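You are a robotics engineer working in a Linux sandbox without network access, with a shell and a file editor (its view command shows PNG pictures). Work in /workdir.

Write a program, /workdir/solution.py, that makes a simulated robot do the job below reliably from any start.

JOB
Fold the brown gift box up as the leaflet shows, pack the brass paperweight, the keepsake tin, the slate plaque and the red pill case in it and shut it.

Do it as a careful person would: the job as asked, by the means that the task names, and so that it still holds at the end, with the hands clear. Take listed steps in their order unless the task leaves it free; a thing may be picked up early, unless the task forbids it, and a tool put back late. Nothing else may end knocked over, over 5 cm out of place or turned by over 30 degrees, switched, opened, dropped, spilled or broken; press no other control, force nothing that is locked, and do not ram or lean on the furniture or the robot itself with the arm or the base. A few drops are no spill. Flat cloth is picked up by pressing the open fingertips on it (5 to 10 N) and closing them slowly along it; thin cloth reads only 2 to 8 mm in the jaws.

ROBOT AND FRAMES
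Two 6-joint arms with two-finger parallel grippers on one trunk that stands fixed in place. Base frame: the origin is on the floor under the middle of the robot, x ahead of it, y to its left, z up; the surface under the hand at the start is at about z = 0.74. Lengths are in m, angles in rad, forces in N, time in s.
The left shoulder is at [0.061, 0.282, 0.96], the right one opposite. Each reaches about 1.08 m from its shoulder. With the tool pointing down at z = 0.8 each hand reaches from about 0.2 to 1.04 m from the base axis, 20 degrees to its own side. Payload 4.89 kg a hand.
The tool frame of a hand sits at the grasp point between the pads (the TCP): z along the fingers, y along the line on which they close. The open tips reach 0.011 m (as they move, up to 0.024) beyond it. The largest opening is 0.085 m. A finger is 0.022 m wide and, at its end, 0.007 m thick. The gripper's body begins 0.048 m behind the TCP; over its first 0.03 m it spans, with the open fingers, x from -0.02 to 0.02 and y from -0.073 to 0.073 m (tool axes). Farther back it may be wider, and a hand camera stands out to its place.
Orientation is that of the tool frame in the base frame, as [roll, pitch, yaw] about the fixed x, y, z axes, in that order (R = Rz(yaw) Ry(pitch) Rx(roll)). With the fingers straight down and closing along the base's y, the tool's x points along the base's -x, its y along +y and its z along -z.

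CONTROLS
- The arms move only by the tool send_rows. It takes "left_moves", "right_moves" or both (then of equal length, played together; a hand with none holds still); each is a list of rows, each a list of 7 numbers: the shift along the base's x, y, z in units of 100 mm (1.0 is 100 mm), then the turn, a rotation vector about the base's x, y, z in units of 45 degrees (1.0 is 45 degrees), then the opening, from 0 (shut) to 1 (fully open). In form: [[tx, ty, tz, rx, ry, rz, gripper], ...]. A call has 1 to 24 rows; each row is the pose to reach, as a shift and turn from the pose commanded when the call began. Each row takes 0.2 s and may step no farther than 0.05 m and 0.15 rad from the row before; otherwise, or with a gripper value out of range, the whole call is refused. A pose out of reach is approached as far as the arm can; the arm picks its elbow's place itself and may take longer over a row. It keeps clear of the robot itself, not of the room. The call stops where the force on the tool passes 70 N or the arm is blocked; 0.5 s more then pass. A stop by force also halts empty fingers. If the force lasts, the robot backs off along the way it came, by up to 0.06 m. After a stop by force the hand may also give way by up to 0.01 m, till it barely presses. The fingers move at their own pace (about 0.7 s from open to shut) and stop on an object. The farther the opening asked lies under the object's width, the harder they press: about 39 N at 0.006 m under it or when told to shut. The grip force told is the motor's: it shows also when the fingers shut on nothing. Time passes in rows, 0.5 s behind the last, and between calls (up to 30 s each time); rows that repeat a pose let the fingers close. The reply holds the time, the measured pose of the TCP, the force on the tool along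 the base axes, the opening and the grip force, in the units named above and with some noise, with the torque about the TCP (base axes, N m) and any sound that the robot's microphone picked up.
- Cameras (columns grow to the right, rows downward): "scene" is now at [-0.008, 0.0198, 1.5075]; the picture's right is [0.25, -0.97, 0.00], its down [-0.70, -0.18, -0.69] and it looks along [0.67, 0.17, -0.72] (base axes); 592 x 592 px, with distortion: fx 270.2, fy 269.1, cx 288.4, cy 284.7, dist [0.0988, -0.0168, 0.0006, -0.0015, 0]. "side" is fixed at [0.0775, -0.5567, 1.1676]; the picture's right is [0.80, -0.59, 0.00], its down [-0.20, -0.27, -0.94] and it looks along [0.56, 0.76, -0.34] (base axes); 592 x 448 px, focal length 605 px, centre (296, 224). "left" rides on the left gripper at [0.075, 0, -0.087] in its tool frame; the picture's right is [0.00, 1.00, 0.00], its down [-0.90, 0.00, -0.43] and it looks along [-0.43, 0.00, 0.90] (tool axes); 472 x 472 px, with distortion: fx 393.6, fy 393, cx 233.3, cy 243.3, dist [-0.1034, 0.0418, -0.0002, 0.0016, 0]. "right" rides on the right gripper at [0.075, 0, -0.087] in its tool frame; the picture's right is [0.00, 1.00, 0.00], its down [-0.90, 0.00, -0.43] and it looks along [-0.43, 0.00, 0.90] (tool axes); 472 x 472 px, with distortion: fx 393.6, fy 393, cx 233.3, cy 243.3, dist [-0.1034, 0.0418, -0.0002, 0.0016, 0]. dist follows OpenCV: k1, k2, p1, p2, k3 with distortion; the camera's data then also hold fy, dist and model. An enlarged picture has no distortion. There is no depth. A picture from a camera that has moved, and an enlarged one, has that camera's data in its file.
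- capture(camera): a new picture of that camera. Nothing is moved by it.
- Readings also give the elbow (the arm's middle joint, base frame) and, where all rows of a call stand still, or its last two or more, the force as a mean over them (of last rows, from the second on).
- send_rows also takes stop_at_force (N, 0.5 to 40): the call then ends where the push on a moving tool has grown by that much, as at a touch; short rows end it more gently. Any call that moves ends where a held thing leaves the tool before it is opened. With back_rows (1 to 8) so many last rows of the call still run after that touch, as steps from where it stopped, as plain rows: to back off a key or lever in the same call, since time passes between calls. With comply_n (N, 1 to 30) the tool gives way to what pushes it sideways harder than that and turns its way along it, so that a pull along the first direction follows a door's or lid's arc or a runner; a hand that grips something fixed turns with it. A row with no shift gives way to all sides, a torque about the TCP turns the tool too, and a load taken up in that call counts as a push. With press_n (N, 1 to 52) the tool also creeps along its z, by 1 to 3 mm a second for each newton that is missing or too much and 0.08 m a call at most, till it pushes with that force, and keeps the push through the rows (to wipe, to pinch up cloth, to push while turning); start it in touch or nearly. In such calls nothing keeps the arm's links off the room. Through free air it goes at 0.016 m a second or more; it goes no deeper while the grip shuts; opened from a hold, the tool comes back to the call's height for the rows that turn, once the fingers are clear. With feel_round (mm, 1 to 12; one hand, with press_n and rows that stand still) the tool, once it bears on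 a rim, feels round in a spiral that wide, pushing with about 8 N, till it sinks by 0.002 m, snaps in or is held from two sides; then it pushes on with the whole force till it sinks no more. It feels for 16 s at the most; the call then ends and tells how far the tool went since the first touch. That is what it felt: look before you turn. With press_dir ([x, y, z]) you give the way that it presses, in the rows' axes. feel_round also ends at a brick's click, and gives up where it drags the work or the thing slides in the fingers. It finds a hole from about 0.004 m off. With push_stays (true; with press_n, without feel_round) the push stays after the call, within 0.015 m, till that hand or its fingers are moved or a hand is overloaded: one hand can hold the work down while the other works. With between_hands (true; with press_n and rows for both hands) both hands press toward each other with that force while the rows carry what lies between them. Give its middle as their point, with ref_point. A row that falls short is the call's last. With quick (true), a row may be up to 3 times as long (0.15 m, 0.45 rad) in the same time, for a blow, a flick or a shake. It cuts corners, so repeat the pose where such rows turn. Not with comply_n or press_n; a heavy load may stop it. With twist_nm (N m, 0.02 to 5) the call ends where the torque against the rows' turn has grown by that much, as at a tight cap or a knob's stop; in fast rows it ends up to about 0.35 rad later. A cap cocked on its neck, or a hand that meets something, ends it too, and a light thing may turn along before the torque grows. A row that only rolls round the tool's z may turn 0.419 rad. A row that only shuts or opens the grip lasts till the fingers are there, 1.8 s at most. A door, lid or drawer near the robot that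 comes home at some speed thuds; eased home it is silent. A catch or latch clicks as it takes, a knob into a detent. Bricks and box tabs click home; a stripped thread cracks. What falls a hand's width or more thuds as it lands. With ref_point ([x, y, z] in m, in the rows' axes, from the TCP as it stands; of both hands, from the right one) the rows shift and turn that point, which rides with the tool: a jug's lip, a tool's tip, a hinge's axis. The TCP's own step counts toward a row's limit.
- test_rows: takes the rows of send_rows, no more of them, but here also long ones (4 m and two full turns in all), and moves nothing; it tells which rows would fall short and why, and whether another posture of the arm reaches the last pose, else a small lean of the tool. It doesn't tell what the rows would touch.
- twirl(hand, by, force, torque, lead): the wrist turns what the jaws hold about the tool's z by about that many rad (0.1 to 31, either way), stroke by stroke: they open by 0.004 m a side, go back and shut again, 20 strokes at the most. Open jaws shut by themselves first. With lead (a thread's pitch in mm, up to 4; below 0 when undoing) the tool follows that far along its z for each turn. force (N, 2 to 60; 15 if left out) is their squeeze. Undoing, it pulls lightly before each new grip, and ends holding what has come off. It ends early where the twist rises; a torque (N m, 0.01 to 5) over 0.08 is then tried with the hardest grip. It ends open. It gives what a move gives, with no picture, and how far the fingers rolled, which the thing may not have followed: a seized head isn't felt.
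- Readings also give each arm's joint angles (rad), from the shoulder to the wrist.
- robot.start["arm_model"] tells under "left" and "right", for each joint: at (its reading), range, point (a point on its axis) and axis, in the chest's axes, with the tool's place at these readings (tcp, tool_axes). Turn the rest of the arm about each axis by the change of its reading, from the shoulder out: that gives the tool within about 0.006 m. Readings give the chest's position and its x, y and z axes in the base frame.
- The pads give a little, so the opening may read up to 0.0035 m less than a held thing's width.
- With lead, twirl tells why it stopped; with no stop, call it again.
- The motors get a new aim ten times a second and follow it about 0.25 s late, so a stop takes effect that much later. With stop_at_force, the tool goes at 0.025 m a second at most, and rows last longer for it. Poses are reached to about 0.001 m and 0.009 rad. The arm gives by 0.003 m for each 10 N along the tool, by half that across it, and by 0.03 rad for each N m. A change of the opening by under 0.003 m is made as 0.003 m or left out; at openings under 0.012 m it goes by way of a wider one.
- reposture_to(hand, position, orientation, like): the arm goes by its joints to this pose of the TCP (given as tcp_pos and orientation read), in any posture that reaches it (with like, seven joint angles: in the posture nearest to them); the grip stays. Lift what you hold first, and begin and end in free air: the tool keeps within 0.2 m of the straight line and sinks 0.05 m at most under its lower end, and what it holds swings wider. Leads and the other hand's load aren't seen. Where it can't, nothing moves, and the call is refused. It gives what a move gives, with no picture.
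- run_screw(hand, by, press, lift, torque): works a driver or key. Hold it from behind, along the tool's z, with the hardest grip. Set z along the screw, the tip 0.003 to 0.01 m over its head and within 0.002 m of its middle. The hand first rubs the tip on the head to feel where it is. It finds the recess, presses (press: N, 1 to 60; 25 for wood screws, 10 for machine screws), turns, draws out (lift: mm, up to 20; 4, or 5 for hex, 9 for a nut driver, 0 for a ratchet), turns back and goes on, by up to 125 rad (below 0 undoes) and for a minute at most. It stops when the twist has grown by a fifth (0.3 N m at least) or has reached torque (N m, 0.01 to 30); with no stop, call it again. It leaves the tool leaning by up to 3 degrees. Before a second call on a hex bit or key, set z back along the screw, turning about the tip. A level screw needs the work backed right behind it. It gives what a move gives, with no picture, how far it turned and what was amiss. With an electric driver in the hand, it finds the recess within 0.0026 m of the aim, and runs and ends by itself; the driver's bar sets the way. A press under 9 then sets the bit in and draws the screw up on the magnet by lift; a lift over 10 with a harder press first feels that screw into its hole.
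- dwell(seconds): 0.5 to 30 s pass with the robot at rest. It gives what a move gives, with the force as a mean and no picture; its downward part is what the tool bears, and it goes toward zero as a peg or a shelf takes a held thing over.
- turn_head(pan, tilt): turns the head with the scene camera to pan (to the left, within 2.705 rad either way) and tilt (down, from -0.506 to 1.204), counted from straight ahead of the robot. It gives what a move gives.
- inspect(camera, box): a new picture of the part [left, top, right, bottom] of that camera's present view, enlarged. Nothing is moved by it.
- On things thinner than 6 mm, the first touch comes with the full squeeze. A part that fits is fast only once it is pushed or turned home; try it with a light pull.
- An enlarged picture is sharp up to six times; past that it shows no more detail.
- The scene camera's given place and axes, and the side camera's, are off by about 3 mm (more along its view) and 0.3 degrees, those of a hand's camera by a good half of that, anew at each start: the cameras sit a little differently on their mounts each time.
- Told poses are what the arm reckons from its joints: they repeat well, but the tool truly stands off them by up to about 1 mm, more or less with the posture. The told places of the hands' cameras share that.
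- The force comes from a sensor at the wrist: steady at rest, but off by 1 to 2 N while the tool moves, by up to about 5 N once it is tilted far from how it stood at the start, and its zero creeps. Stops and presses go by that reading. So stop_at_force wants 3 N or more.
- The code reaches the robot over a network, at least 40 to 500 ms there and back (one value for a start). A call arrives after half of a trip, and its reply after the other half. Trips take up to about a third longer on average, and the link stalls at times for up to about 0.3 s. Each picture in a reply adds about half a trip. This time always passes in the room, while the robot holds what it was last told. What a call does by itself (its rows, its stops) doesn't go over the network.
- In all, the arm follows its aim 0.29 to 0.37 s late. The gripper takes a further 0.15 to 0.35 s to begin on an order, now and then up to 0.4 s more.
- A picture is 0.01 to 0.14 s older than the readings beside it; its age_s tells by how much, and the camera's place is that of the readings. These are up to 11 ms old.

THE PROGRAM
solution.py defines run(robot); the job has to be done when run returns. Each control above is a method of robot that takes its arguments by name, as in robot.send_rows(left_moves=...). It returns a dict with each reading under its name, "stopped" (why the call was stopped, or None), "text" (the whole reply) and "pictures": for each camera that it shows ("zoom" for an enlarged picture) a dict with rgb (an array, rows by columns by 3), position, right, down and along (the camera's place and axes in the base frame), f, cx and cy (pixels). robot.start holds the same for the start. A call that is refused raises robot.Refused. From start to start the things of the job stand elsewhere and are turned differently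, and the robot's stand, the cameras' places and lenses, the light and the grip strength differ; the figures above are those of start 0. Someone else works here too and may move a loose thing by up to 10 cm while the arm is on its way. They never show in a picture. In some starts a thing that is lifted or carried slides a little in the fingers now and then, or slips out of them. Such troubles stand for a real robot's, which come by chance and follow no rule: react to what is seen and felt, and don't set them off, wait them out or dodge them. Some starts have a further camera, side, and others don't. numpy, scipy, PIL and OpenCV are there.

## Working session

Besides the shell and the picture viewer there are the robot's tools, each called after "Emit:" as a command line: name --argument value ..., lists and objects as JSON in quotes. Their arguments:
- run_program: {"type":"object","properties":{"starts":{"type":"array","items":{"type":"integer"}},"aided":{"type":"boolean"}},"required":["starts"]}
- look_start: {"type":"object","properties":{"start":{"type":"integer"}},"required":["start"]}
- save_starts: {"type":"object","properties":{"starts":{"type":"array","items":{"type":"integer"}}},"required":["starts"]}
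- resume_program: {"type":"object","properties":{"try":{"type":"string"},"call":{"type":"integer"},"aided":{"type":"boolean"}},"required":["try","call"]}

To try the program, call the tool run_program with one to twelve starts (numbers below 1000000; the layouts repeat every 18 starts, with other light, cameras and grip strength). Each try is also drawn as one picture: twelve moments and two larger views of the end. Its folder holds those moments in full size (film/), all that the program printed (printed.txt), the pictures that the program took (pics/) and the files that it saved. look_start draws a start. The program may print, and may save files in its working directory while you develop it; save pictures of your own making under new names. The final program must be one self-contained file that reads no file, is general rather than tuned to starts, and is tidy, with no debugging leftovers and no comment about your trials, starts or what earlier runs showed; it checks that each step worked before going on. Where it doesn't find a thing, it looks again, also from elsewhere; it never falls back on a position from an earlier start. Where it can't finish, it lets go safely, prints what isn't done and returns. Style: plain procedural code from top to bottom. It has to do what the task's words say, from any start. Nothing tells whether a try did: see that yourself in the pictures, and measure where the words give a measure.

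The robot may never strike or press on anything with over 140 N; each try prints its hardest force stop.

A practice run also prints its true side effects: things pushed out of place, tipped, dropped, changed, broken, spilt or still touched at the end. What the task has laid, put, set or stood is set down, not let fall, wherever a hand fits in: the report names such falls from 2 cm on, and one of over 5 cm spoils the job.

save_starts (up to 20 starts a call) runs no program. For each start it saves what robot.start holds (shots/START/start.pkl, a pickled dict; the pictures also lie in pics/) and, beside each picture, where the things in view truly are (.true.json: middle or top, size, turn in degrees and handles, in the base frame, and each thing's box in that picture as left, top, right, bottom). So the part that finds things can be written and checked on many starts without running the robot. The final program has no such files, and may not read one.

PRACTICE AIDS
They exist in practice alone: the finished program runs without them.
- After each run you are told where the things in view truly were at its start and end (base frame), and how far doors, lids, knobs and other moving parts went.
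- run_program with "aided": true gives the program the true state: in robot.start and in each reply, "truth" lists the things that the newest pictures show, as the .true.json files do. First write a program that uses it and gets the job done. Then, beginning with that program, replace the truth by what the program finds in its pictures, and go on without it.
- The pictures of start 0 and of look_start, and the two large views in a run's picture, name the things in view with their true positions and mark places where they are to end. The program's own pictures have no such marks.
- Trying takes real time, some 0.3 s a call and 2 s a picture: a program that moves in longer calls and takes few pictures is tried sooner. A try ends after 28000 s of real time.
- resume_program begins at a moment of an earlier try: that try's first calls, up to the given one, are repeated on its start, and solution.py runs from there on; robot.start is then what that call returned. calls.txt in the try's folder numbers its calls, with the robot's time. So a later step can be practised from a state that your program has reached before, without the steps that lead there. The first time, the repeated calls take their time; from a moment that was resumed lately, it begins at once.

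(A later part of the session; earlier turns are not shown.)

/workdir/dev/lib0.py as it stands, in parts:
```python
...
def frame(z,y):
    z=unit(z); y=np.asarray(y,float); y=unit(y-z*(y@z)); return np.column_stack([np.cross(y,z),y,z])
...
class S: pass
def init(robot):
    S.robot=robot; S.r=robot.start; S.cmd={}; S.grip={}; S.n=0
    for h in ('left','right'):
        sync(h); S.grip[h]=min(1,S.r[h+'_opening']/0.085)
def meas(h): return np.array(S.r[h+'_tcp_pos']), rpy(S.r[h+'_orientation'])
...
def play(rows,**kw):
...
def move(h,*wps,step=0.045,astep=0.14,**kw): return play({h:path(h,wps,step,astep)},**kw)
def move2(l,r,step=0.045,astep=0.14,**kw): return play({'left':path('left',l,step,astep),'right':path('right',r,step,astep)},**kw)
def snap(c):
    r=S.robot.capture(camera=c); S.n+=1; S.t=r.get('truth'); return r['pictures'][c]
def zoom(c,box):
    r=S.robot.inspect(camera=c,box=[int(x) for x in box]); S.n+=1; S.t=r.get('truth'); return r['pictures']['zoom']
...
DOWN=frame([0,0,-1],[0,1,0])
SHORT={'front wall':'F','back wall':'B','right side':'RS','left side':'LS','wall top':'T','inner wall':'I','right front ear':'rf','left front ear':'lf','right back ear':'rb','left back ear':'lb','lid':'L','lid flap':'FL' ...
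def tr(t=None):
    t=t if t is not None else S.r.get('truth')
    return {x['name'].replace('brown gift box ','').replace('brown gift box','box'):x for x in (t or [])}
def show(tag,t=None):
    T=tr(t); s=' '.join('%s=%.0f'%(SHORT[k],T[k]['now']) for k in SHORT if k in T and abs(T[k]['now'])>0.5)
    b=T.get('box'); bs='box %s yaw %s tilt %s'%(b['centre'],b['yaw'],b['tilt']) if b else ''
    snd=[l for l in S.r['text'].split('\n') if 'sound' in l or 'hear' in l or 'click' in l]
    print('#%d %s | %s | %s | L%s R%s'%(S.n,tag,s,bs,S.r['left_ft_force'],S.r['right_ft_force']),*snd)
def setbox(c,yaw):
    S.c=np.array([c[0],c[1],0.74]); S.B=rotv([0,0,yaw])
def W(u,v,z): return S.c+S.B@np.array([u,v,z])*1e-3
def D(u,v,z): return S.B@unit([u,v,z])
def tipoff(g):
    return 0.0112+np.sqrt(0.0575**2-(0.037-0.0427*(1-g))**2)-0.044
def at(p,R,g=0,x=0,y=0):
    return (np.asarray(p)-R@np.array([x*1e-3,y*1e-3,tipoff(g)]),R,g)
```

Emit:
run_program --starts '[0]' --aided true

```text
start 0: the program ran to its end; ended at 46 s after 30 calls; force stops 0; side effects: gift box is still touched; picture: runs/004_start0/film.png
truly, at the start (base frame, m): brown gift box middle [0.558, 0.298, 0.741], turned 0.0 degrees; brass paperweight middle [0.7, 0.043, 0.748], turned -29.0 degrees; brown gift box inside top [0.558, 0.299, 0.743], turned 0.0 degrees; keepsake tin middle [0.687, -0.137, 0.749], turned -60.0 degrees; slate plaque middle [0.575, -0.097, 0.748], turned 113.0 degrees; red pill case middle [0.859, 0.092, 0.748], turned -58.0 degrees; brown gift box front wall middle [0.557, 0.195, 0.741], turned to -0.0 degrees (shut 90.0, open 0.0); brown gift box back wall middle [0.559, 0.4, 0.741], turned to -0.0 degrees (shut 90.0, open 0.0); brown gift box right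 side middle [0.67, 0.297, 0.741], turned to -0.0 degrees (shut 90.0, open 0.0); brown gift box left side middle [0.446, 0.298, 0.741], turned to -0.0 degrees (shut 90.0, open 0.0); brown gift box wall top middle [0.557, 0.167, 0.741], turned to -0.0 degrees (shut 90.0, open 0.0); brown gift box right front ear middle [0.67, 0.195, 0.741], turned to -0.0 degrees (shut 90.0, open 0.0); brown gift box left front ear middle [0.445, 0.196, 0.741], turned to -0.0 degrees (shut 90.0, open 0.0); brown gift box inner wall middle [0.557, 0.138, 0.741], turned to -0.0 degrees (shut 90.0, open 0.0); brown gift box right back ear middle [0.671, 0.399, 0.741], turned to 0.0 degrees (shut 90.0, open 0.0); brown gift box left back ear middle [0.447, 0.4, 0.741], turned to 0.0 degrees (shut 90.0, open 0.0)
truly, at the end (base frame, m): brown gift box middle [0.559, 0.298, 0.741], turned 0.0 degrees; brass paperweight middle [0.7, 0.043, 0.748], turned -29.0 degrees; brown gift box inside top [0.559, 0.3, 0.743], turned 0.0 degrees; keepsake tin middle [0.687, -0.137, 0.749], turned -60.0 degrees; slate plaque middle [0.575, -0.097, 0.748], turned 113.0 degrees; red pill case middle [0.859, 0.092, 0.748], turned -58.0 degrees; brown gift box back wall middle [0.56, 0.401, 0.741], turned to 0.0 degrees (shut 90.0, open 0.0); brown gift box left side middle [0.447, 0.299, 0.742], turned to 1.3 degrees (shut 90.0, open 0.0); brown gift box left front ear middle [0.447, 0.196, 0.742], turned to 0.0 degrees (shut 90.0, open 0.0); brown gift box right side middle [0.672, 0.298, 0.742], turned to 0.0 degrees (shut 90.0, open 0.0); brown gift box right back ear middle [0.672, 0.4, 0.742], turned to 0.0 degrees (shut 90.0, open 0.0); brown gift box left back ear middle [0.448, 0.4, 0.742], turned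 to 0.0 degrees (shut 90.0, open 0.0); brown gift box front wall middle [0.559, 0.196, 0.742], turned to 0.0 degrees (shut 90.0, open 0.0); brown gift box lid middle [0.56, 0.498, 0.741], turned to -0.0 degrees (shut 90.0, open 0.0); brown gift box wall top middle [0.559, 0.167, 0.742], turned to -0.0 degrees (shut 90.0, open 0.0); brown gift box right front ear middle [0.671, 0.196, 0.742], turned to 0.0 degrees (shut 90.0, open 0.0)
truly, parts that move: brown gift box front wall turns from 90 (shut) to 0 (open) degrees: -0 at the start, -0 to -0 on the way, 0 at the end; brown gift box back wall turns from 90 (shut) to 0 (open) degrees: -0 at the start, -0 to -0 on the way, 0 at the end; brown gift box right side turns from 90 (shut) to 0 (open) degrees: -0 at the start, -0 to -0 on the way, 0 at the end; brown gift box left side turns from 90 (shut) to 0 (open) degrees: -0 at the start, -0 to 1.8 on the way, 1.3 at the end; brown gift box wall top turns from 90 (shut) to 0 (open) degrees: -0 at the start, -0 to -0 on the way, -0 at the end; brown gift box right front ear turns from 90 (shut) to 0 (open) degrees: -0 at the start, -0 to -0 on the way, 0 at the end; brown gift box left front ear turns from 90 (shut) to 0 (open) degrees: -0 at the start, -0 to -0 on the way, 0 at the end; brown gift box inner wall turns from 90 (shut) to 0 (open) degrees: -0 at the start, -0 to -0 on the way, -0 at the end
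]
head pan, tilt: [0.248, 0.805]
stopped in row 1 (right hand): the force on the tool changed by as much as was asked; the commanded pose now lies on the row's line, as far along as the tool got [0.4049106  0.25874198 0.76441678]
#5 table |  | box [0.558, 0.298, 0.742] yaw 0.0 tilt 0 | L[1.0, -0.8, 0.9] R[0.6, -0.1, 0.9]
#6 press |  | box [0.558, 0.298, 0.741] yaw 0.0 tilt 0 | L[-0.8, -1.5, 8.7] R[0.4, 0.0, 0.9]
#7 up |  | box [0.558, 0.298, 0.741] yaw 0.0 tilt 0 | L[-1.0, -1.3, 8.4] R[0.6, 0.6, 0.0]
#8 pic |  | box [0.558, 0.298, 0.741] yaw 0.0 tilt 0 | L[-1.0, -1.3, 8.4] R[0.6, 0.6, 0.0]
#9 in -138 [0.4083, 0.2583, 0.7655] |  | box [0.558, 0.298, 0.741] yaw 0.0 tilt 0 | L[-0.8, -1.3, 8.7] R[0.7, 0.1, 0.2]
#10 in -137 [0.4093, 0.2585, 0.7646] |  | box [0.558, 0.298, 0.741] yaw 0.0 tilt 0 | L[-0.6, -1.4, 8.9] R[0.7, 0.2, 0.0]
#11 in -136 [0.41, 0.2588, 0.7647] |  | box [0.559, 0.298, 0.741] yaw 0.0 tilt 0 | L[-0.1, -1.1, 9.1] R[-2.1, -0.7, 0.8]
#12 in -135 [0.4105, 0.2588, 0.7647] |  | box [0.559, 0.298, 0.741] yaw 0.0 tilt 0 | L[0.6, -0.8, 8.5] R[-2.6, -0.9, 0.2]
#13 in -134.5 [0.4108, 0.2586, 0.765] |  | box [0.559, 0.298, 0.741] yaw 0.0 tilt 0 | L[0.9, -0.6, 8.3] R[-3.0, -1.0, 0.4]
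#14 lift 5 | LS=2 | box [0.559, 0.298, 0.741] yaw 0.0 tilt 0 | L[1.6, -0.6, 8.2] R[-2.9, -0.5, -0.3]
#15 lift 10 | LS=1 | box [0.559, 0.298, 0.741] yaw 0.0 tilt 0 | L[1.4, -0.6, 8.4] R[0.3, -0.1, 0.6]
#17 lift 15 | LS=1 | box [0.559, 0.298, 0.741] yaw 0.0 tilt 0 | L[1.6, -0.6, 7.9] R[-0.4, 0.0, -0.1]
#18 lift 20 | LS=1 | box [0.559, 0.298, 0.741] yaw 0.0 tilt 0 | L[1.5, -0.1, 8.5] R[0.0, -0.3, 0.6]
#19 lift 30 | LS=1 | box [0.559, 0.298, 0.741] yaw 0.0 tilt 0 | L[1.8, -0.6, 8.2] R[1.1, -0.1, 0.3]
#20 lift 45 | LS=1 | box [0.559, 0.298, 0.741] yaw 0.0 tilt 0 | L[0.9, -0.2, 8.6] R[0.0, -0.1, -0.1]
#22 lift 60 | LS=1 | box [0.559, 0.298, 0.741] yaw 0.0 tilt 0 | L[1.0, -0.7, 8.5] R[-0.2, 0.1, 0.1]
#23 lift 75 | LS=1 | box [0.559, 0.298, 0.741] yaw 0.0 tilt 0 | L[1.2, -0.4, 8.7] R[-0.3, -0.2, 0.7]
#24 lift 90 | LS=1 | box [0.559, 0.298, 0.741] yaw 0.0 tilt 0 | L[1.2, -0.3, 8.5] R[0.1, -0.4, 0.7]
#26 released | LS=1 | box [0.559, 0.298, 0.741] yaw 0.0 tilt 0 | L[1.5, -0.6, 8.0] R[1.0, -0.8, 0.7]
#27 wait | LS=1 | box [0.559, 0.298, 0.741] yaw 0.0 tilt 0 | L[1.4, -0.8, 8.2] R[0.9, -1.0, 0.7]
#27 wait | LS=1 | box [0.559, 0.298, 0.741] yaw 0.0 tilt 0 | L[1.4, -0.7, 8.4] R[0.8, -1.0, 0.6]
#27 wait | LS=1 | box [0.559, 0.298, 0.741] yaw 0.0 tilt 0 | L[1.2, -0.5, 8.2] R[0.9, -1.1, 0.6]
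```

```bash
cd /workdir; head -c 1500 runs/004_start0/printed.txt; cat >> dev/lib0.py <<'EOF'
def loc(p): return np.round(S.B.T@(np.asarray(p)-S.c)*1e3,1)
def tip(h,x=0,y=0):
    p,R=meas(h); g=min(1,S.r[h+'_opening']/0.085); return loc(p+R@np.array([x*1e-3,y*1e-3,tipoff(g)]))
def still(h,n=3): return play({h:[(*S.cmd[h],S.grip[h])]*n})
EOF
cat > dev/exp.py <<'EOF'
def run(robot):
    init(robot); setbox([0.5582,0.2977],np.radians(-0.42))
    RL=frame(D(0,-0.5,-1),D(-1,0,0))
    if RL[1,0]<0: RL=frame(D(0,-0.5,-1),D(1,0,0))
    RR=DOWN
    move2([at(W(0,40,120),RL,0,x=11)],[at(W(-142,-20,150),RR,0,x=-11)])
    move('left',at(W(0,40,10),RL,0,x=11))
    move('left',at(W(0,40,-5),RL,0,x=11),stop_at_force=5)
    move('right',at(W(-142,-20,10),RR,0,x=-11))
    move('right',at(W(-142,-20,-5),RR,0,x=-11),stop_at_force=4); show('table %s'%tip('right',-11))
    p,R=S.cmd['left']; move('left',(p-[0,0,0.009],)); show('press')
    move('right',at(W(-142,-20,1),RR,0,x=-11)); show('up %s'%tip('right',-11))
    snap('scene')
    for u in (-137,-135,-133.5):
        move('right',at(W(u,-20,0.5),RR,0,x=-11)); still('right'); show('in %s %s'%(u,tip('right',-11)))
    for a in (1,2,3,4,6,8,10,15,20,30,45,60,75,90):
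        t=np.radians(a); u=-86.5-47*np.cos(t)-1.5*np.sin(t); z=0.5+(50*np.sin(t) if a<=30 else 25)
        if a>30: u=-86.5-24/np.tan(t)-1.5/np.sin(t)
        move('right',at(W(u,-20,z),RR,0,x=-11)); still('right');  show('lift %d %s'%(a,tip('right',-11)))
        if a in (10,45,90): zoom('side',[100,120,350,330])
    move('right',at(W(-150,-20,25),RR,0,x=-11)); show('released')
    zoom('side',[100,120,350,330])
    for k in range(2):
        S.r=robot.dwell(seconds=5); show('wait')
EOF
cat dev/lib0.py dev/exp.py > solution.py
```

```text
[ 0.00655644  0.89440316 -0.4472136 ]
  stopped: stopped in row 1 (left hand): the force on the tool changed by as much as was asked; the commanded pose now lies on the row's line, as far along as the tool got
[0.5581, 0.339, 0.7688] [0.55850114 0.33877971 0.76975838]
#3 hold |  | box [0.558, 0.298, 0.741] yaw 0.0 tilt 0 | L[1.0, -0.5, 1.5] R[0.9, 0.0, 0.2]
  stopped: stopped in row 1 (right hand): the force on the tool changed by as much as was asked; the commanded pose now lies on the row's line, as far along as the tool got
clock: 10.9
left_tcp_pos: [0.559, 0.3392, 0.769]
left_orientation: [3.141, 0.462, 1.562]
left_ft_force: [1.0, -0.8, 0.9]
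left_torque: [0.17, 0.12, -0.08]
left_opening: 0.0
left_finger_force: 31.4
left_joint angles: [-0.325, 0.457, 0.0, 2.161, 2.457, 1.136, -1.941]
left_elbow: [0.2398, 0.4731, 1.3411]
right_tcp_pos: [0.4054, 0.2594, 0.7643]
right_orientation: [-3.138, -0.001, 3.14]
right_ft_force: [0.6, -0.1, 0.9]
right_torque: [0.02, 0.04, 0.0]
right_opening: 0.0
right_finger_force: 28.3
right_joint angles: [0.923, 0.885, 0.0, 1.292, 2.171, 1.571, 0.925]
right_elbow: [0.2519, -0.1541, 1.2289]
right joints allow a turn about the tool's z of: [2.094, -3.84]
chest position: [0.0001, -0.0001, 0.9601]
chest axes: [[1.0, 0.0, 0.0], [0.0, 1.0, 0.0], [0.0, 0.0, 1.0]]
head pan, tilt: [0.248, 0.805]
stopped in row 1 (right hand): the force on the tool changed by as much as was asked; the commanded pose now lies on the row's line, as far along as the tool got [0.4
```

Emit:
run_program --starts '[0]' --aided true

```text
start 0: the program ran to its end; ended at 69 s after 49 calls; force stops 0; side effects: gift box is still touched; picture: runs/005_start0/film.png
truly, at the start (base frame, m): brown gift box middle [0.558, 0.298, 0.741], turned 0.0 degrees; brass paperweight middle [0.7, 0.043, 0.748], turned -29.0 degrees; brown gift box inside top [0.558, 0.299, 0.743], turned 0.0 degrees; keepsake tin middle [0.687, -0.137, 0.749], turned -60.0 degrees; slate plaque middle [0.575, -0.097, 0.748], turned 113.0 degrees; red pill case middle [0.859, 0.092, 0.748], turned -58.0 degrees; brown gift box front wall middle [0.557, 0.195, 0.741], turned to -0.0 degrees (shut 90.0, open 0.0); brown gift box back wall middle [0.559, 0.4, 0.741], turned to -0.0 degrees (shut 90.0, open 0.0); brown gift box right side middle [0.67, 0.297, 0.741], turned to -0.0 degrees (shut 90.0, open 0.0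); brown gift box left side middle [0.446, 0.298, 0.741], turned to -0.0 degrees (shut 90.0, open 0.0); brown gift box wall top middle [0.557, 0.167, 0.741], turned to -0.0 degrees (shut 90.0, open 0.0); brown gift box right front ear middle [0.67, 0.195, 0.741], turned to -0.0 degrees (shut 90.0, open 0.0); brown gift box left front ear middle [0.445, 0.196, 0.741], turned to -0.0 degrees (shut 90.0, open 0.0); brown gift box inner wall middle [0.557, 0.138, 0.741], turned to -0.0 degrees (shut 90.0, open 0.0); brown gift box right back ear middle [0.671, 0.399, 0.741], turned to 0.0 degrees (shut 90.0, open 0.0); brown gift box left back ear middle [0.447, 0.4, 0.741], turned to 0.0 degrees (shut 90.0, open 0.0)
truly, at the end (base frame, m): brown gift box middle [0.56, 0.298, 0.741], turned 0.0 degrees; brass paperweight middle [0.7, 0.043, 0.748], turned -29.0 degrees; brown gift box inside top [0.56, 0.3, 0.743], turned 0.0 degrees; keepsake tin middle [0.687, -0.137, 0.749], turned -60.0 degrees; slate plaque middle [0.575, -0.097, 0.748], turned 113.0 degrees; red pill case middle [0.859, 0.092, 0.748], turned -58.0 degrees; brown gift box back wall middle [0.56, 0.401, 0.741], turned to 0.0 degrees (shut 90.0, open 0.0); brown gift box left side middle [0.448, 0.299, 0.742], turned to 1.2 degrees (shut 90.0, open 0.0); brown gift box left front ear middle [0.448, 0.196, 0.742], turned to 0.0 degrees (shut 90.0, open 0.0); brown gift box right side middle [0.673, 0.298, 0.742], turned to 0.0 degrees (shut 90.0, open 0.0); brown gift box right back ear middle [0.672, 0.4, 0.742], turned to 0.0 degrees (shut 90.0, open 0.0); brown gift box left back ear middle [0.448, 0.4, 0.742], turned to 0.0 degrees (shut 90.0, open 0.0); brown gift box front wall middle [0.56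, 0.196, 0.741], turned to -0.0 degrees (shut 90.0, open 0.0); brown gift box lid middle [0.561, 0.498, 0.741], turned to -0.0 degrees (shut 90.0, open 0.0); brown gift box wall top middle [0.56, 0.167, 0.741], turned to 0.0 degrees (shut 90.0, open 0.0); brown gift box right front ear middle [0.672, 0.196, 0.742], turned to 0.0 degrees (shut 90.0, open 0.0)
truly, parts that move: brown gift box front wall turns from 90 (shut) to 0 (open) degrees: -0 at the start, -0 to -0 on the way, -0 at the end; brown gift box back wall turns from 90 (shut) to 0 (open) degrees: -0 at the start, -0 to -0 on the way, 0 at the end; brown gift box right side turns from 90 (shut) to 0 (open) degrees: -0 at the start, -0 to -0 on the way, 0 at the end; brown gift box left side turns from 90 (shut) to 0 (open) degrees: -0 at the start, -0 to 1.3 on the way, 1.2 at the end; brown gift box wall top turns from 90 (shut) to 0 (open) degrees: -0 at the start, -0 to -0 on the way, 0 at the end; brown gift box right front ear turns from 90 (shut) to 0 (open) degrees: -0 at the start, -0 to -0 on the way, 0 at the end; brown gift box left front ear turns from 90 (shut) to 0 (open) degrees: -0 at the start, -0 to -0 on the way, 0 at the end; brown gift box inner wall turns from 90 (shut) to 0 (open) degrees: -0 at the start, -0 to -0 on the way, -0 at the end
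0.2, 0.7]
#7 up [-142.1  -20.     1.6] |  | box [0.558, 0.298, 0.741] yaw 0.0 tilt 0 | L[-4.6, -2.8, 25.4] R[0.6, 0.4, -0.2]
#10 in -137 [-138.   -20.     0.7] |  | box [0.558, 0.298, 0.741] yaw 0.0 tilt 0 | L[-4.0, -2.6, 25.4] R[0.6, -0.1, 0.4]
#12 in -135 [-136.9  -19.4    0.7] |  | box [0.559, 0.298, 0.741] yaw 0.0 tilt 0 | L[-3.5, -2.3, 24.6] R[-3.5, -0.7, 1.7]
#14 in -133.5 [-135.9  -19.7    0.7] |  | box [0.56, 0.298, 0.741] yaw 0.0 tilt 0 | L[-1.1, -1.8, 24.2] R[-5.8, -0.7, 1.7]
#16 lift 1 [-135.3  -19.9    0.6] |  | box [0.56, 0.298, 0.741] yaw 0.0 tilt 0 | L[-0.8, -1.9, 24.3] R[-4.1, 0.4, 0.0]
#18 lift 2 [-135.2  -19.6    1.6] | LS=1 | box [0.56, 0.298, 0.741] yaw 0.0 tilt 0 | L[-0.1, -1.5, 24.4] R[-4.0, -1.6, 0.4]
#20 lift 3 [-135.2  -19.7    2.7] | LS=1 | box [0.56, 0.298, 0.741] yaw 0.0 tilt 0 | L[-0.4, -1.5, 24.3] R[-2.1, -0.8, 0.3]
#22 lift 4 [-134.1  -20.3    4.1] | LS=1 | box [0.56, 0.298, 0.741] yaw 0.0 tilt 0 | L[0.1, -1.6, 24.5] R[1.0, 0.3, 1.0]
#24 lift 6 [-133.7  -19.7    5.8] | LS=1 | box [0.56, 0.298, 0.741] yaw 0.0 tilt 0 | L[0.0, -1.6, 24.5] R[0.8, -1.0, 0.4]
#26 lift 8 [-133.8  -19.8    7.7] | LS=1 | box [0.56, 0.298, 0.741] yaw 0.0 tilt 0 | L[0.0, -1.8, 24.6] R[-0.2, -0.2, 0.3]
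#28 lift 10 [-133.2  -19.8    9.6] | LS=1 | box [0.56, 0.298, 0.741] yaw 0.0 tilt 0 | L[-0.1, -1.5, 24.4] R[0.5, 0.0, 0.0]
#31 lift 15 [-132.8  -20.    13.6] | LS=1 | box [0.56, 0.298, 0.741] yaw 0.0 tilt 0 | L[0.1, -1.6, 24.5] R[0.8, -0.2, 0.4]
#33 lift 20 [-130.7  -20.1   17.1] | LS=1 | box [0.56, 0.298, 0.741] yaw 0.0 tilt 0 | L[-0.2, -1.4, 24.5] R[0.0, -0.1, 0.2]
#35 lift 30 [-128.   -19.6   25. ] | LS=1 | box [0.56, 0.298, 0.741] yaw 0.0 tilt 0 | L[0.1, -1.4, 24.7] R[-0.3, 0.2, 0.3]
#37 lift 45 [-112.9  -20.    25.2] | LS=1 | box [0.56, 0.298, 0.741] yaw 0.0 tilt 0 | L[0.0, -1.5, 24.3] R[0.2, -0.3, 0.1]
#40 lift 60 [-102.6  -19.6   25.1] | LS=1 | box [0.56, 0.298, 0.741] yaw 0.0 tilt 0 | L[-0.1, -1.4, 24.2] R[0.1, 0.7, 0.3]
#42 lift 75 [-94.5 -19.9  25.3] | LS=1 | box [0.56, 0.298, 0.741] yaw 0.0 tilt 0 | L[0.2, -1.4, 24.3] R[0.2, -0.9, -0.5]
#44 lift 90 [-88.5 -19.6  25.4] | LS=1 | box [0.56, 0.298, 0.741] yaw 0.0 tilt 0 | L[0.1, -1.3, 24.4] R[-0.2, -0.2, 0.3]
#46 released | LS=1 | box [0.56, 0.298, 0.741] yaw 0.0 tilt 0 | L[0.4, -1.3, 23.5] R[0.4, -0.4, 1.1]
#47 wait | LS=1 | box [0.56, 0.298, 0.741] yaw 0.0 tilt 0 | L[0.0, -1.4, 24.3] R[0.6, -0.3, 0.4]
#47 wait | LS=1 | box [0.56, 0.298, 0.741] yaw 0.0 tilt 0 | L[0.3, -1.2, 24.3] R[0.5, -0.3, 0.9]
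```

```bash
cd /workdir; cat > dev/exp.py <<'EOF'
def rebox():
    b=tr()['box']; return b
def run(robot):
    init(robot); setbox([0.5582,0.2977],np.radians(-0.42))
    RL=frame(D(0,-0.35,-1),D(0,1,0))
    RR=DOWN
    move2([at(W(20,50,120),RL,0,y=7)],[at(W(-142,-20,150),RR,0,x=-11)])
    move('left',at(W(20,50,10),RL,0,y=7))
    move('left',at(W(20,50,-5),RL,0,y=7),stop_at_force=5)
    move('right',at(W(-142,-20,10),RR,0,x=-11))
    p,R=S.cmd['left']; move('left',(p-[0,0,0.006],)); show('press')
    move('right',at(W(-140,-20,0.5),RR,0,x=-11)); still('right'); show('up %s'%tip('right',-11))
    snap('scene')
    move('right',*[at(W(u,-20,z),RR,0,x=-11) for u,z in [(-136,0.5),(-133,0.5),(-131.5,8),(-129,16)]]);  show('lift %s'%(tip('right',-11)))
    zoom('side',[100,120,350,330]); still('right'); show('still')
    for a in (30,45,60,75,90,105):
        t=np.radians(a); z=16; u=-86.5-30/np.tan(t)-1.5/np.sin(t)
        if a<90: u=-86.5-16/np.tan(t)-1.5/np.sin(t)
        if a>90: u=-86.5-45/np.tan(t)-1.5/np.sin(t); z=44
        move('right',at(W(u,-20,z),RR,0,x=-11)); still('right');  show('lift %d %s'%(a,tip('right',-11)))
        if a in (45,90): zoom('side',[100,120,350,330])
    move('right',at(W(-150,-20,45),RR,0,x=-11)); show('released')
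    zoom('side',[100,120,350,330])
    for k in range(2):
        S.r=robot.dwell(seconds=5); show('wait')
EOF
cat dev/lib0.py dev/exp.py > solution.py
```

```text
(no output)
```

Emit:
run_program --starts '[0]' --aided true

```text
start 0: the program ran to its end; ended at 44 s after 29 calls; force stops 0; side effects: gift box is still touched; picture: runs/006_start0/film.png
truly, at the start (base frame, m): brown gift box middle [0.558, 0.298, 0.741], turned 0.0 degrees; brass paperweight middle [0.7, 0.043, 0.748], turned -29.0 degrees; brown gift box inside top [0.558, 0.299, 0.743], turned 0.0 degrees; keepsake tin middle [0.687, -0.137, 0.749], turned -60.0 degrees; slate plaque middle [0.575, -0.097, 0.748], turned 113.0 degrees; red pill case middle [0.859, 0.092, 0.748], turned -58.0 degrees; brown gift box front wall middle [0.557, 0.195, 0.741], turned to -0.0 degrees (shut 90.0, open 0.0); brown gift box back wall middle [0.559, 0.4, 0.741], turned to -0.0 degrees (shut 90.0, open 0.0); brown gift box right side middle [0.67, 0.297, 0.741], turned to -0.0 degrees (shut 90.0, open 0.0); brown gift box left side middle [0.446, 0.298, 0.741], turned to -0.0 degrees (shut 90.0, open 0.0); brown gift box wall top middle [0.557, 0.167, 0.741], turned to -0.0 degrees (shut 90.0, open 0.0); brown gift box right front ear middle [0.67, 0.195, 0.741], turned to -0.0 degrees (shut 90.0, open 0.0); brown gift box left front ear middle [0.445, 0.196, 0.741], turned to -0.0 degrees (shut 90.0, open 0.0); brown gift box inner wall middle [0.557, 0.138, 0.741], turned to -0.0 degrees (shut 90.0, open 0.0); brown gift box right back ear middle [0.671, 0.399, 0.741], turned to 0.0 degrees (shut 90.0, open 0.0); brown gift box left back ear middle [0.447, 0.4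, 0.741], turned to 0.0 degrees (shut 90.0, open 0.0)
truly, at the end (base frame, m): brown gift box middle [0.561, 0.298, 0.741], turned 0.0 degrees; brass paperweight middle [0.7, 0.043, 0.748], turned -29.0 degrees; brown gift box inside top [0.561, 0.3, 0.743], turned 0.0 degrees; keepsake tin middle [0.687, -0.137, 0.749], turned -60.0 degrees; slate plaque middle [0.575, -0.097, 0.748], turned 113.0 degrees; red pill case middle [0.859, 0.092, 0.748], turned -58.0 degrees; brown gift box back wall middle [0.56, 0.401, 0.741], turned to 0.0 degrees (shut 90.0, open 0.0); brown gift box left side middle [0.449, 0.297, 0.742], turned to 0.7 degrees (shut 90.0, open 0.0); brown gift box right back ear middle [0.672, 0.401, 0.742], turned to 0.0 degrees (shut 90.0, open 0.0); brown gift box right side middle [0.673, 0.299, 0.742], turned to 0.0 degrees (shut 90.0, open 0.0); brown gift box left front ear middle [0.45, 0.195, 0.742], turned to 0.0 degrees (shut 90.0, open 0.0); brown gift box left back ear middle [0.448, 0.399, 0.742], turned to 0.0 degrees (shut 90.0, open 0.0); brown gift box lid middle [0.559, 0.498, 0.742], turned to -0.0 degrees (shut 90.0, open 0.0); brown gift box front wall middle [0.562, 0.196, 0.742], turned to 0.0 degrees (shut 90.0, open 0.0); brown gift box right lid wing middle [0.661, 0.502, 0.742], turned to 0.0 degrees (shut 90.0, open 0.0); brown gift box right front ear middle [0.674, 0.197, 0.742], turned to 0.0 degrees (shut 90.0, open 0.0)
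truly, parts that move: brown gift box front wall turns from 90 (shut) to 0 (open) degrees: -0 at the start, -0 to -0 on the way, 0 at the end; brown gift box back wall turns from 90 (shut) to 0 (open) degrees: -0 at the start, -0 to -0 on the way, 0 at the end; brown gift box right side turns from 90 (shut) to 0 (open) degrees: -0 at the start, -0 to -0 on the way, 0 at the end; brown gift box left side turns from 90 (shut) to 0 (open) degrees: -0 at the start, -0 to 0.7 on the way, 0.7 at the end; brown gift box wall top turns from 90 (shut) to 0 (open) degrees: -0 at the start, -0 to -0 on the way, -0 at the end; brown gift box right front ear turns from 90 (shut) to 0 (open) degrees: -0 at the start, -0 to -0 on the way, 0 at the end; brown gift box left front ear turns from 90 (shut) to 0 (open) degrees: -0 at the start, -0 to -0 on the way, 0 at the end; brown gift box inner wall turns from 90 (shut) to 0 (open) degrees: -0 at the start, -0 to -0 on the way, -0 at the end
  stopped: stopped in row 1 (left hand): the force on the tool changed by as much as was asked; the commanded pose now lies on the row's line, as far along as the tool got
#5 press |  | box [0.558, 0.298, 0.741] yaw 0.0 tilt 0 | L[-2.4, -1.2, 15.0] R[0.3, 0.3, 0.9]
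#7 up [-140.3  -19.6    0.5] |  | box [0.558, 0.298, 0.741] yaw 0.0 tilt 0 | L[-2.2, -1.7, 15.2] R[-0.2, 0.2, 0.8]
#9 lift [-128.9  -19.8   16.5] | LS=1 | box [0.561, 0.298, 0.741] yaw 0.0 tilt 0 | L[1.6, -0.1, 13.7] R[-0.4, -0.2, 0.1]
#11 still | LS=1 | box [0.561, 0.298, 0.741] yaw 0.0 tilt 0 | L[1.3, -0.1, 13.9] R[-0.5, -0.5, -0.1]
#13 lift 30 [-117.4  -19.9   16.7] | LS=1 | box [0.561, 0.298, 0.741] yaw 0.0 tilt 0 | L[1.2, 0.2, 14.1] R[0.3, -0.1, 0.6]
#15 lift 45 [-104.5  -19.7   16.3] | LS=1 | box [0.561, 0.298, 0.741] yaw 0.0 tilt 0 | L[1.5, 0.1, 14.1] R[0.4, 0.0, 0.1]
#18 lift 60 [-97.  -20.1  16.2] | LS=1 | box [0.561, 0.298, 0.741] yaw 0.0 tilt 0 | L[1.3, 0.2, 14.0] R[0.1, 0.2, 1.2]
#20 lift 75 [-92.2 -19.9  16.2] | LS=1 | box [0.561, 0.298, 0.741] yaw 0.0 tilt 0 | L[1.5, -0.3, 14.3] R[-0.5, -0.1, 0.3]
#22 lift 90 [-88.3 -19.7  16.2] | LS=1 | box [0.561, 0.298, 0.741] yaw 0.0 tilt 0 | L[1.2, -0.2, 14.2] R[-0.5, 0.0, 0.3]
#25 lift 105 [-75.7 -20.3  43.7] | LS=1 | box [0.561, 0.298, 0.741] yaw 0.0 tilt 0 | L[0.9, -0.3, 13.9] R[0.1, 0.1, 0.3]
#26 released | LS=1 | box [0.561, 0.298, 0.741] yaw 0.0 tilt 0 | L[2.0, -0.4, 13.1] R[0.4, -0.4, 0.6]
#27 wait | LS=1 | box [0.561, 0.298, 0.741] yaw 0.0 tilt 0 | L[1.2, 0.2, 14.1] R[0.8, -0.3, 0.8]
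#27 wait | LS=1 | box [0.561, 0.298, 0.741] yaw 0.0 tilt 0 | L[1.0, 0.1, 14.1] R[0.6, -0.4, 0.6]
```

```bash
cd /workdir; cat > dev/exp.py <<'EOF'
def press(h,p,R,g,F):
    move(h,at(p+[0,0,0.008],R,g))
    move(h,at(p-[0,0,0.005],R,g),stop_at_force=4)
    q,_=S.cmd[h]; move(h,(q-[0,0,F*0.0003],)); still(h)
def drag(h,d,n,tag):
    for i in range(n):
        q,_=S.cmd[h]; move(h,(q+np.array(d),)); show('%s %s'%(tag,tip(h)))
def run(robot):
    init(robot); setbox([0.5582,0.2977],np.radians(-0.42))
    move2([at(W(0,50,120),DOWN,0)],[at(W(-160,-250,150),DOWN,0)])
    snap('scene')
    press('right',W(-160,-250,0),DOWN,0,15); show('table')
    drag('right',[0.006,0,0],3,'table')
    move('right',at(W(0,-160,150),DOWN,0))
    press('left',W(0,50,3),DOWN,0,15); show('card')
    drag('left',[0.006,0,0],4,'card')
    drag('left',[-0.024,0,0],1,'card')
    q,_=S.cmd['left']; move('left',(q-[0,0,0.009],)); show('hard')
    press('right',W(0,-160,3),DOWN,0,8); show('card2')
    drag('right',[0,0.004,0],4,'card2')
EOF
cat dev/lib0.py dev/exp.py | sed 's/print(.  stopped:.,S.r\[.stopped.\]); break/print("  stop:",S.r["stopped"][:70]); break/' > solution.py; sed -i 's/print(.  stopped:.,S.r\[.stopped.\]); break/print("  stop:",S.r["stopped"][:70]); break/' dev/lib0.py
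```

```text
(no output)
```

Emit:
run_program --starts '[0]' --aided true

```text
start 0: the program ran to its end; ended at 34 s after 28 calls; force stops 0; side effects: gift box is still touched; gift box inner is still touched; picture: runs/007_start0/film.png
truly, at the start (base frame, m): brown gift box middle [0.558, 0.298, 0.741], turned 0.0 degrees; brass paperweight middle [0.7, 0.043, 0.748], turned -29.0 degrees; brown gift box inside top [0.558, 0.299, 0.743], turned 0.0 degrees; keepsake tin middle [0.687, -0.137, 0.749], turned -60.0 degrees; slate plaque middle [0.575, -0.097, 0.748], turned 113.0 degrees; red pill case middle [0.859, 0.092, 0.748], turned -58.0 degrees; brown gift box front wall middle [0.557, 0.195, 0.741], turned to -0.0 degrees (shut 90.0, open 0.0); brown gift box back wall middle [0.559, 0.4, 0.741], turned to -0.0 degrees (shut 90.0, open 0.0); brown gift box right side middle [0.67, 0.297, 0.741], turned to -0.0 degrees (shut 90.0, open 0.0); brown gift box left side middle [0.446, 0.298, 0.741], turned to -0.0 degrees (shut 90.0, open 0.0); brown gift box wall top middle [0.557, 0.167, 0.741], turned to -0.0 degrees (shut 90.0, open 0.0); brown gift box right front ear middle [0.67, 0.195, 0.741], turned to -0.0 degrees (shut 90.0, open 0.0); brown gift box left front ear middle [0.445, 0.196, 0.741], turned to -0.0 degrees (shut 90.0, open 0.0); brown gift box inner wall middle [0.557, 0.138, 0.741], turned to -0.0 degrees (shut 90.0, open 0.0); brown gift box right back ear middle [0.671, 0.399, 0.741], turned to 0.0 degrees (shut 90.0, open 0.0); brown gift box left back ear middle [0.447, 0.4, 0.741], turned to 0.0 degrees (shut 90.0, open 0.0)
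truly, at the end (base frame, m): brown gift box middle [0.562, 0.298, 0.741], turned 0.0 degrees; brass paperweight middle [0.7, 0.043, 0.748], turned -29.0 degrees; brown gift box inside top [0.562, 0.3, 0.743], turned 0.0 degrees; keepsake tin middle [0.687, -0.137, 0.749], turned -60.0 degrees; slate plaque middle [0.575, -0.097, 0.748], turned 113.0 degrees; red pill case middle [0.859, 0.092, 0.748], turned -58.0 degrees; brown gift box inner wall middle [0.563, 0.138, 0.741], turned to 0.1 degrees (shut 90.0, open 0.0); brown gift box wall top middle [0.563, 0.167, 0.741], turned to -0.1 degrees (shut 90.0, open 0.0); brown gift box front wall middle [0.563, 0.196, 0.741], turned to -0.0 degrees (shut 90.0, open 0.0); brown gift box back wall middle [0.562, 0.4, 0.741], turned to 0.0 degrees (shut 90.0, open 0.0); brown gift box left front ear middle [0.451, 0.195, 0.742], turned to -0.0 degrees (shut 90.0, open 0.0); brown gift box left side middle [0.45, 0.298, 0.742], turned to 0.0 degrees (shut 90.0, open 0.0); brown gift box left back ear middle [0.45, 0.4, 0.742], turned to 0.0 degrees (shut 90.0, open 0.0); brown gift box right side middle [0.675, 0.298, 0.742], turned to 0.0 degrees (shut 90.0, open 0.0); brown gift box right back ear middle [0.674, 0.4, 0.742], turned to 0.0 degrees (shut 90.0, open 0.0); brown gift box right front ear middle [0.675, 0.196, 0.742], turned to 0.0 degrees (shut 90.0, open 0.0)
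truly, parts that move: brown gift box front wall turns from 90 (shut) to 0 (open) degrees: -0 at the start, -0 to -0 on the way, -0 at the end; brown gift box back wall turns from 90 (shut) to 0 (open) degrees: -0 at the start, -0 to -0 on the way, 0 at the end; brown gift box right side turns from 90 (shut) to 0 (open) degrees: -0 at the start, -0 to -0 on the way, 0 at the end; brown gift box left side turns from 90 (shut) to 0 (open) degrees: -0 at the start, -0 to -0 on the way, 0 at the end; brown gift box wall top turns from 90 (shut) to 0 (open) degrees: -0 at the start, -0.1 to -0 on the way, -0.1 at the end; brown gift box right front ear turns from 90 (shut) to 0 (open) degrees: -0 at the start, -0 to -0 on the way, 0 at the end; brown gift box left front ear turns from 90 (shut) to 0 (open) degrees: -0 at the start, -0 to -0 on the way, -0 at the end; brown gift box inner wall turns from 90 (shut) to 0 (open) degrees: -0 at the start, -0 to 0.1 on the way, 0.1 at the end
  stop: stopped in row 1 (right hand): the force on the tool changed by as muc
#6 table |  | box [0.558, 0.298, 0.741] yaw 0.0 tilt 0 | L[0.1, 0.5, 0.5] R[-2.1, -2.1, 10.8]
#7 table [-155.8 -249.2   -0.4] |  | box [0.558, 0.298, 0.741] yaw 0.0 tilt 0 | L[0.2, 0.0, 0.4] R[-8.4, -1.7, 14.2]
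#8 table [-150.  -248.7   -0.3] |  | box [0.558, 0.298, 0.741] yaw 0.0 tilt 0 | L[0.2, 0.3, 0.5] R[-6.8, -1.2, 13.1]
#9 table [-144.2 -248.9   -0.4] |  | box [0.558, 0.298, 0.741] yaw 0.0 tilt 0 | L[0.4, 0.2, 0.6] R[-7.8, -0.5, 13.4]
  stop: stopped in row 1 (left hand): the force on the tool changed by as much
#14 card |  | box [0.558, 0.298, 0.741] yaw 0.0 tilt 0 | L[-2.9, 0.4, 13.6] R[-0.6, -0.9, 0.5]
#15 card [ 4.7 49.9  2.2] |  | box [0.563, 0.298, 0.741] yaw 0.0 tilt 0 | L[-5.5, -0.5, 11.7] R[-0.3, -1.1, 0.3]
#16 card [11.2 49.5  2.1] |  | box [0.569, 0.298, 0.741] yaw 0.0 tilt 0 | L[-5.3, -0.3, 12.2] R[-0.5, -1.0, 0.5]
#17 card [17.4 49.7  2. ] |  | box [0.574, 0.298, 0.741] yaw 0.0 tilt 0 | L[-5.4, 1.0, 13.5] R[-0.4, -1.1, 0.3]
#18 card [23.  49.9  2.1] |  | box [0.58, 0.298, 0.741] yaw 0.0 tilt 0 | L[-5.7, -0.1, 12.2] R[-0.5, -0.9, 0.5]
#19 card [ 2.5 49.3  2.1] |  | box [0.562, 0.298, 0.741] yaw 0.0 tilt 0 | L[4.4, -0.7, 11.8] R[0.2, -0.7, 0.5]
#20 hard |  | box [0.562, 0.298, 0.741] yaw 0.0 tilt 0 | L[-1.8, -1.4, 32.3] R[-0.3, -0.8, 0.6]
  stop: stopped in row 1 (right hand): the force on the tool changed by as muc
#24 card2 |  | box [0.562, 0.298, 0.741] yaw 0.0 tilt 0 | L[-0.3, 0.3, 3.5] R[-1.5, -1.5, 7.0]
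#25 card2 [  -0.  -157.9    2.7] |  | box [0.562, 0.298, 0.741] yaw 0.0 tilt 0 | L[0.0, 0.8, 3.6] R[-1.0, -4.5, 8.0]
#26 card2 [   0.6 -152.7    2.7] |  | box [0.562, 0.298, 0.741] yaw 0.0 tilt 0 | L[-0.2, 1.0, 3.2] R[0.2, -3.6, 6.8]
#27 card2 [   0.6 -149.5    2.6] |  | box [0.562, 0.298, 0.741] yaw 0.0 tilt 0 | L[0.1, 1.2, 3.2] R[0.6, -4.1, 6.3]
#28 card2 [   0.5 -145.4    2.6] |  | box [0.562, 0.298, 0.741] yaw 0.0 tilt 0 | L[-0.3, 1.3, 3.4] R[0.4, -3.9, 7.0]
```

```bash
cd /workdir
cat >> dev/lib0.py <<'EOF'
def press(h,p,R,g,F,**k):
    move(h,at(p+[0,0,0.008],R,g,**k))
    move(h,at(p-[0,0,0.005],R,g,**k),stop_at_force=4)
    q,_=S.cmd[h]; move(h,(q-[0,0,F*0.00036],))
def ang(n): 
    T=tr(); 
    for k,v in SHORT.items():
        if v==n and k in T: return T[k]['now']
EOF
cat > dev/exp.py <<'EOF'
def run(robot):
    init(robot); setbox([0.5582,0.2977],np.radians(-0.42))
    RL=frame(D(-0.3,-0.35,-1),D(-1,1,0))
    if RL[1,0]<0: RL=frame(D(-0.3,-0.35,-1),D(1,-1,0))
    move2([at(W(50,50,120),RL,0,x=11)],[at(W(-142,-20,150),DOWN,0,x=-11)])
    snap('scene')
    press('left',W(50,50,3),RL,0,30,x=11); show('held')
    def tilt(t): return frame(D(np.sin(np.radians(t)),0,-np.cos(np.radians(t))),D(1,0,0))
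    tr_=[('xside',DOWN,0,dict(x=-11),1.5,0.3),('outer',tilt(0),0,dict(y=7),1.5,0.3),('inner4',tilt(4),1,dict(y=-42.5),1.5,0.8),('inner8',tilt(8),1,dict(y=-42.5),1.5,1.2),('inner8',tilt(8),1,dict(y=-42.5),2.5,1.2)]
    for name,R,g,k,push,z0 in tr_:
        du=(tr()['box']['centre'][0]-0.558)*1e3
        f=lambda u,z: at(W(u+du,-30,z),R,g,**k)
        move('right',f(-142,40)); move('right',f(-140,z0)); still('right'); show(name+' %s'%tip('right',**k))
        move('right',f(-136.3+push,z0)); show('in %s'%tip('right',**k))
        move('right',f(-136+push,z0+5),f(-135+push,z0+10),f(-134+push,z0+14)); show('up %s %s'%(tip('right',**k),ang('LS')))
        move('right',f(-145,z0+14)); show('off %s'%ang('LS'))
        if ang('LS')>0.5:
            f=lambda u,z: at(W(u+du,-30,z),R,0)
            move('right',f(-150,40),f(-125,40),f(-125,20),f(-125,2.5),f(-125,2.5),f(-125,40)); show('flat %s'%ang('LS'))
EOF
cat dev/lib0.py dev/exp.py > solution.py
```

```text
(no output)
```

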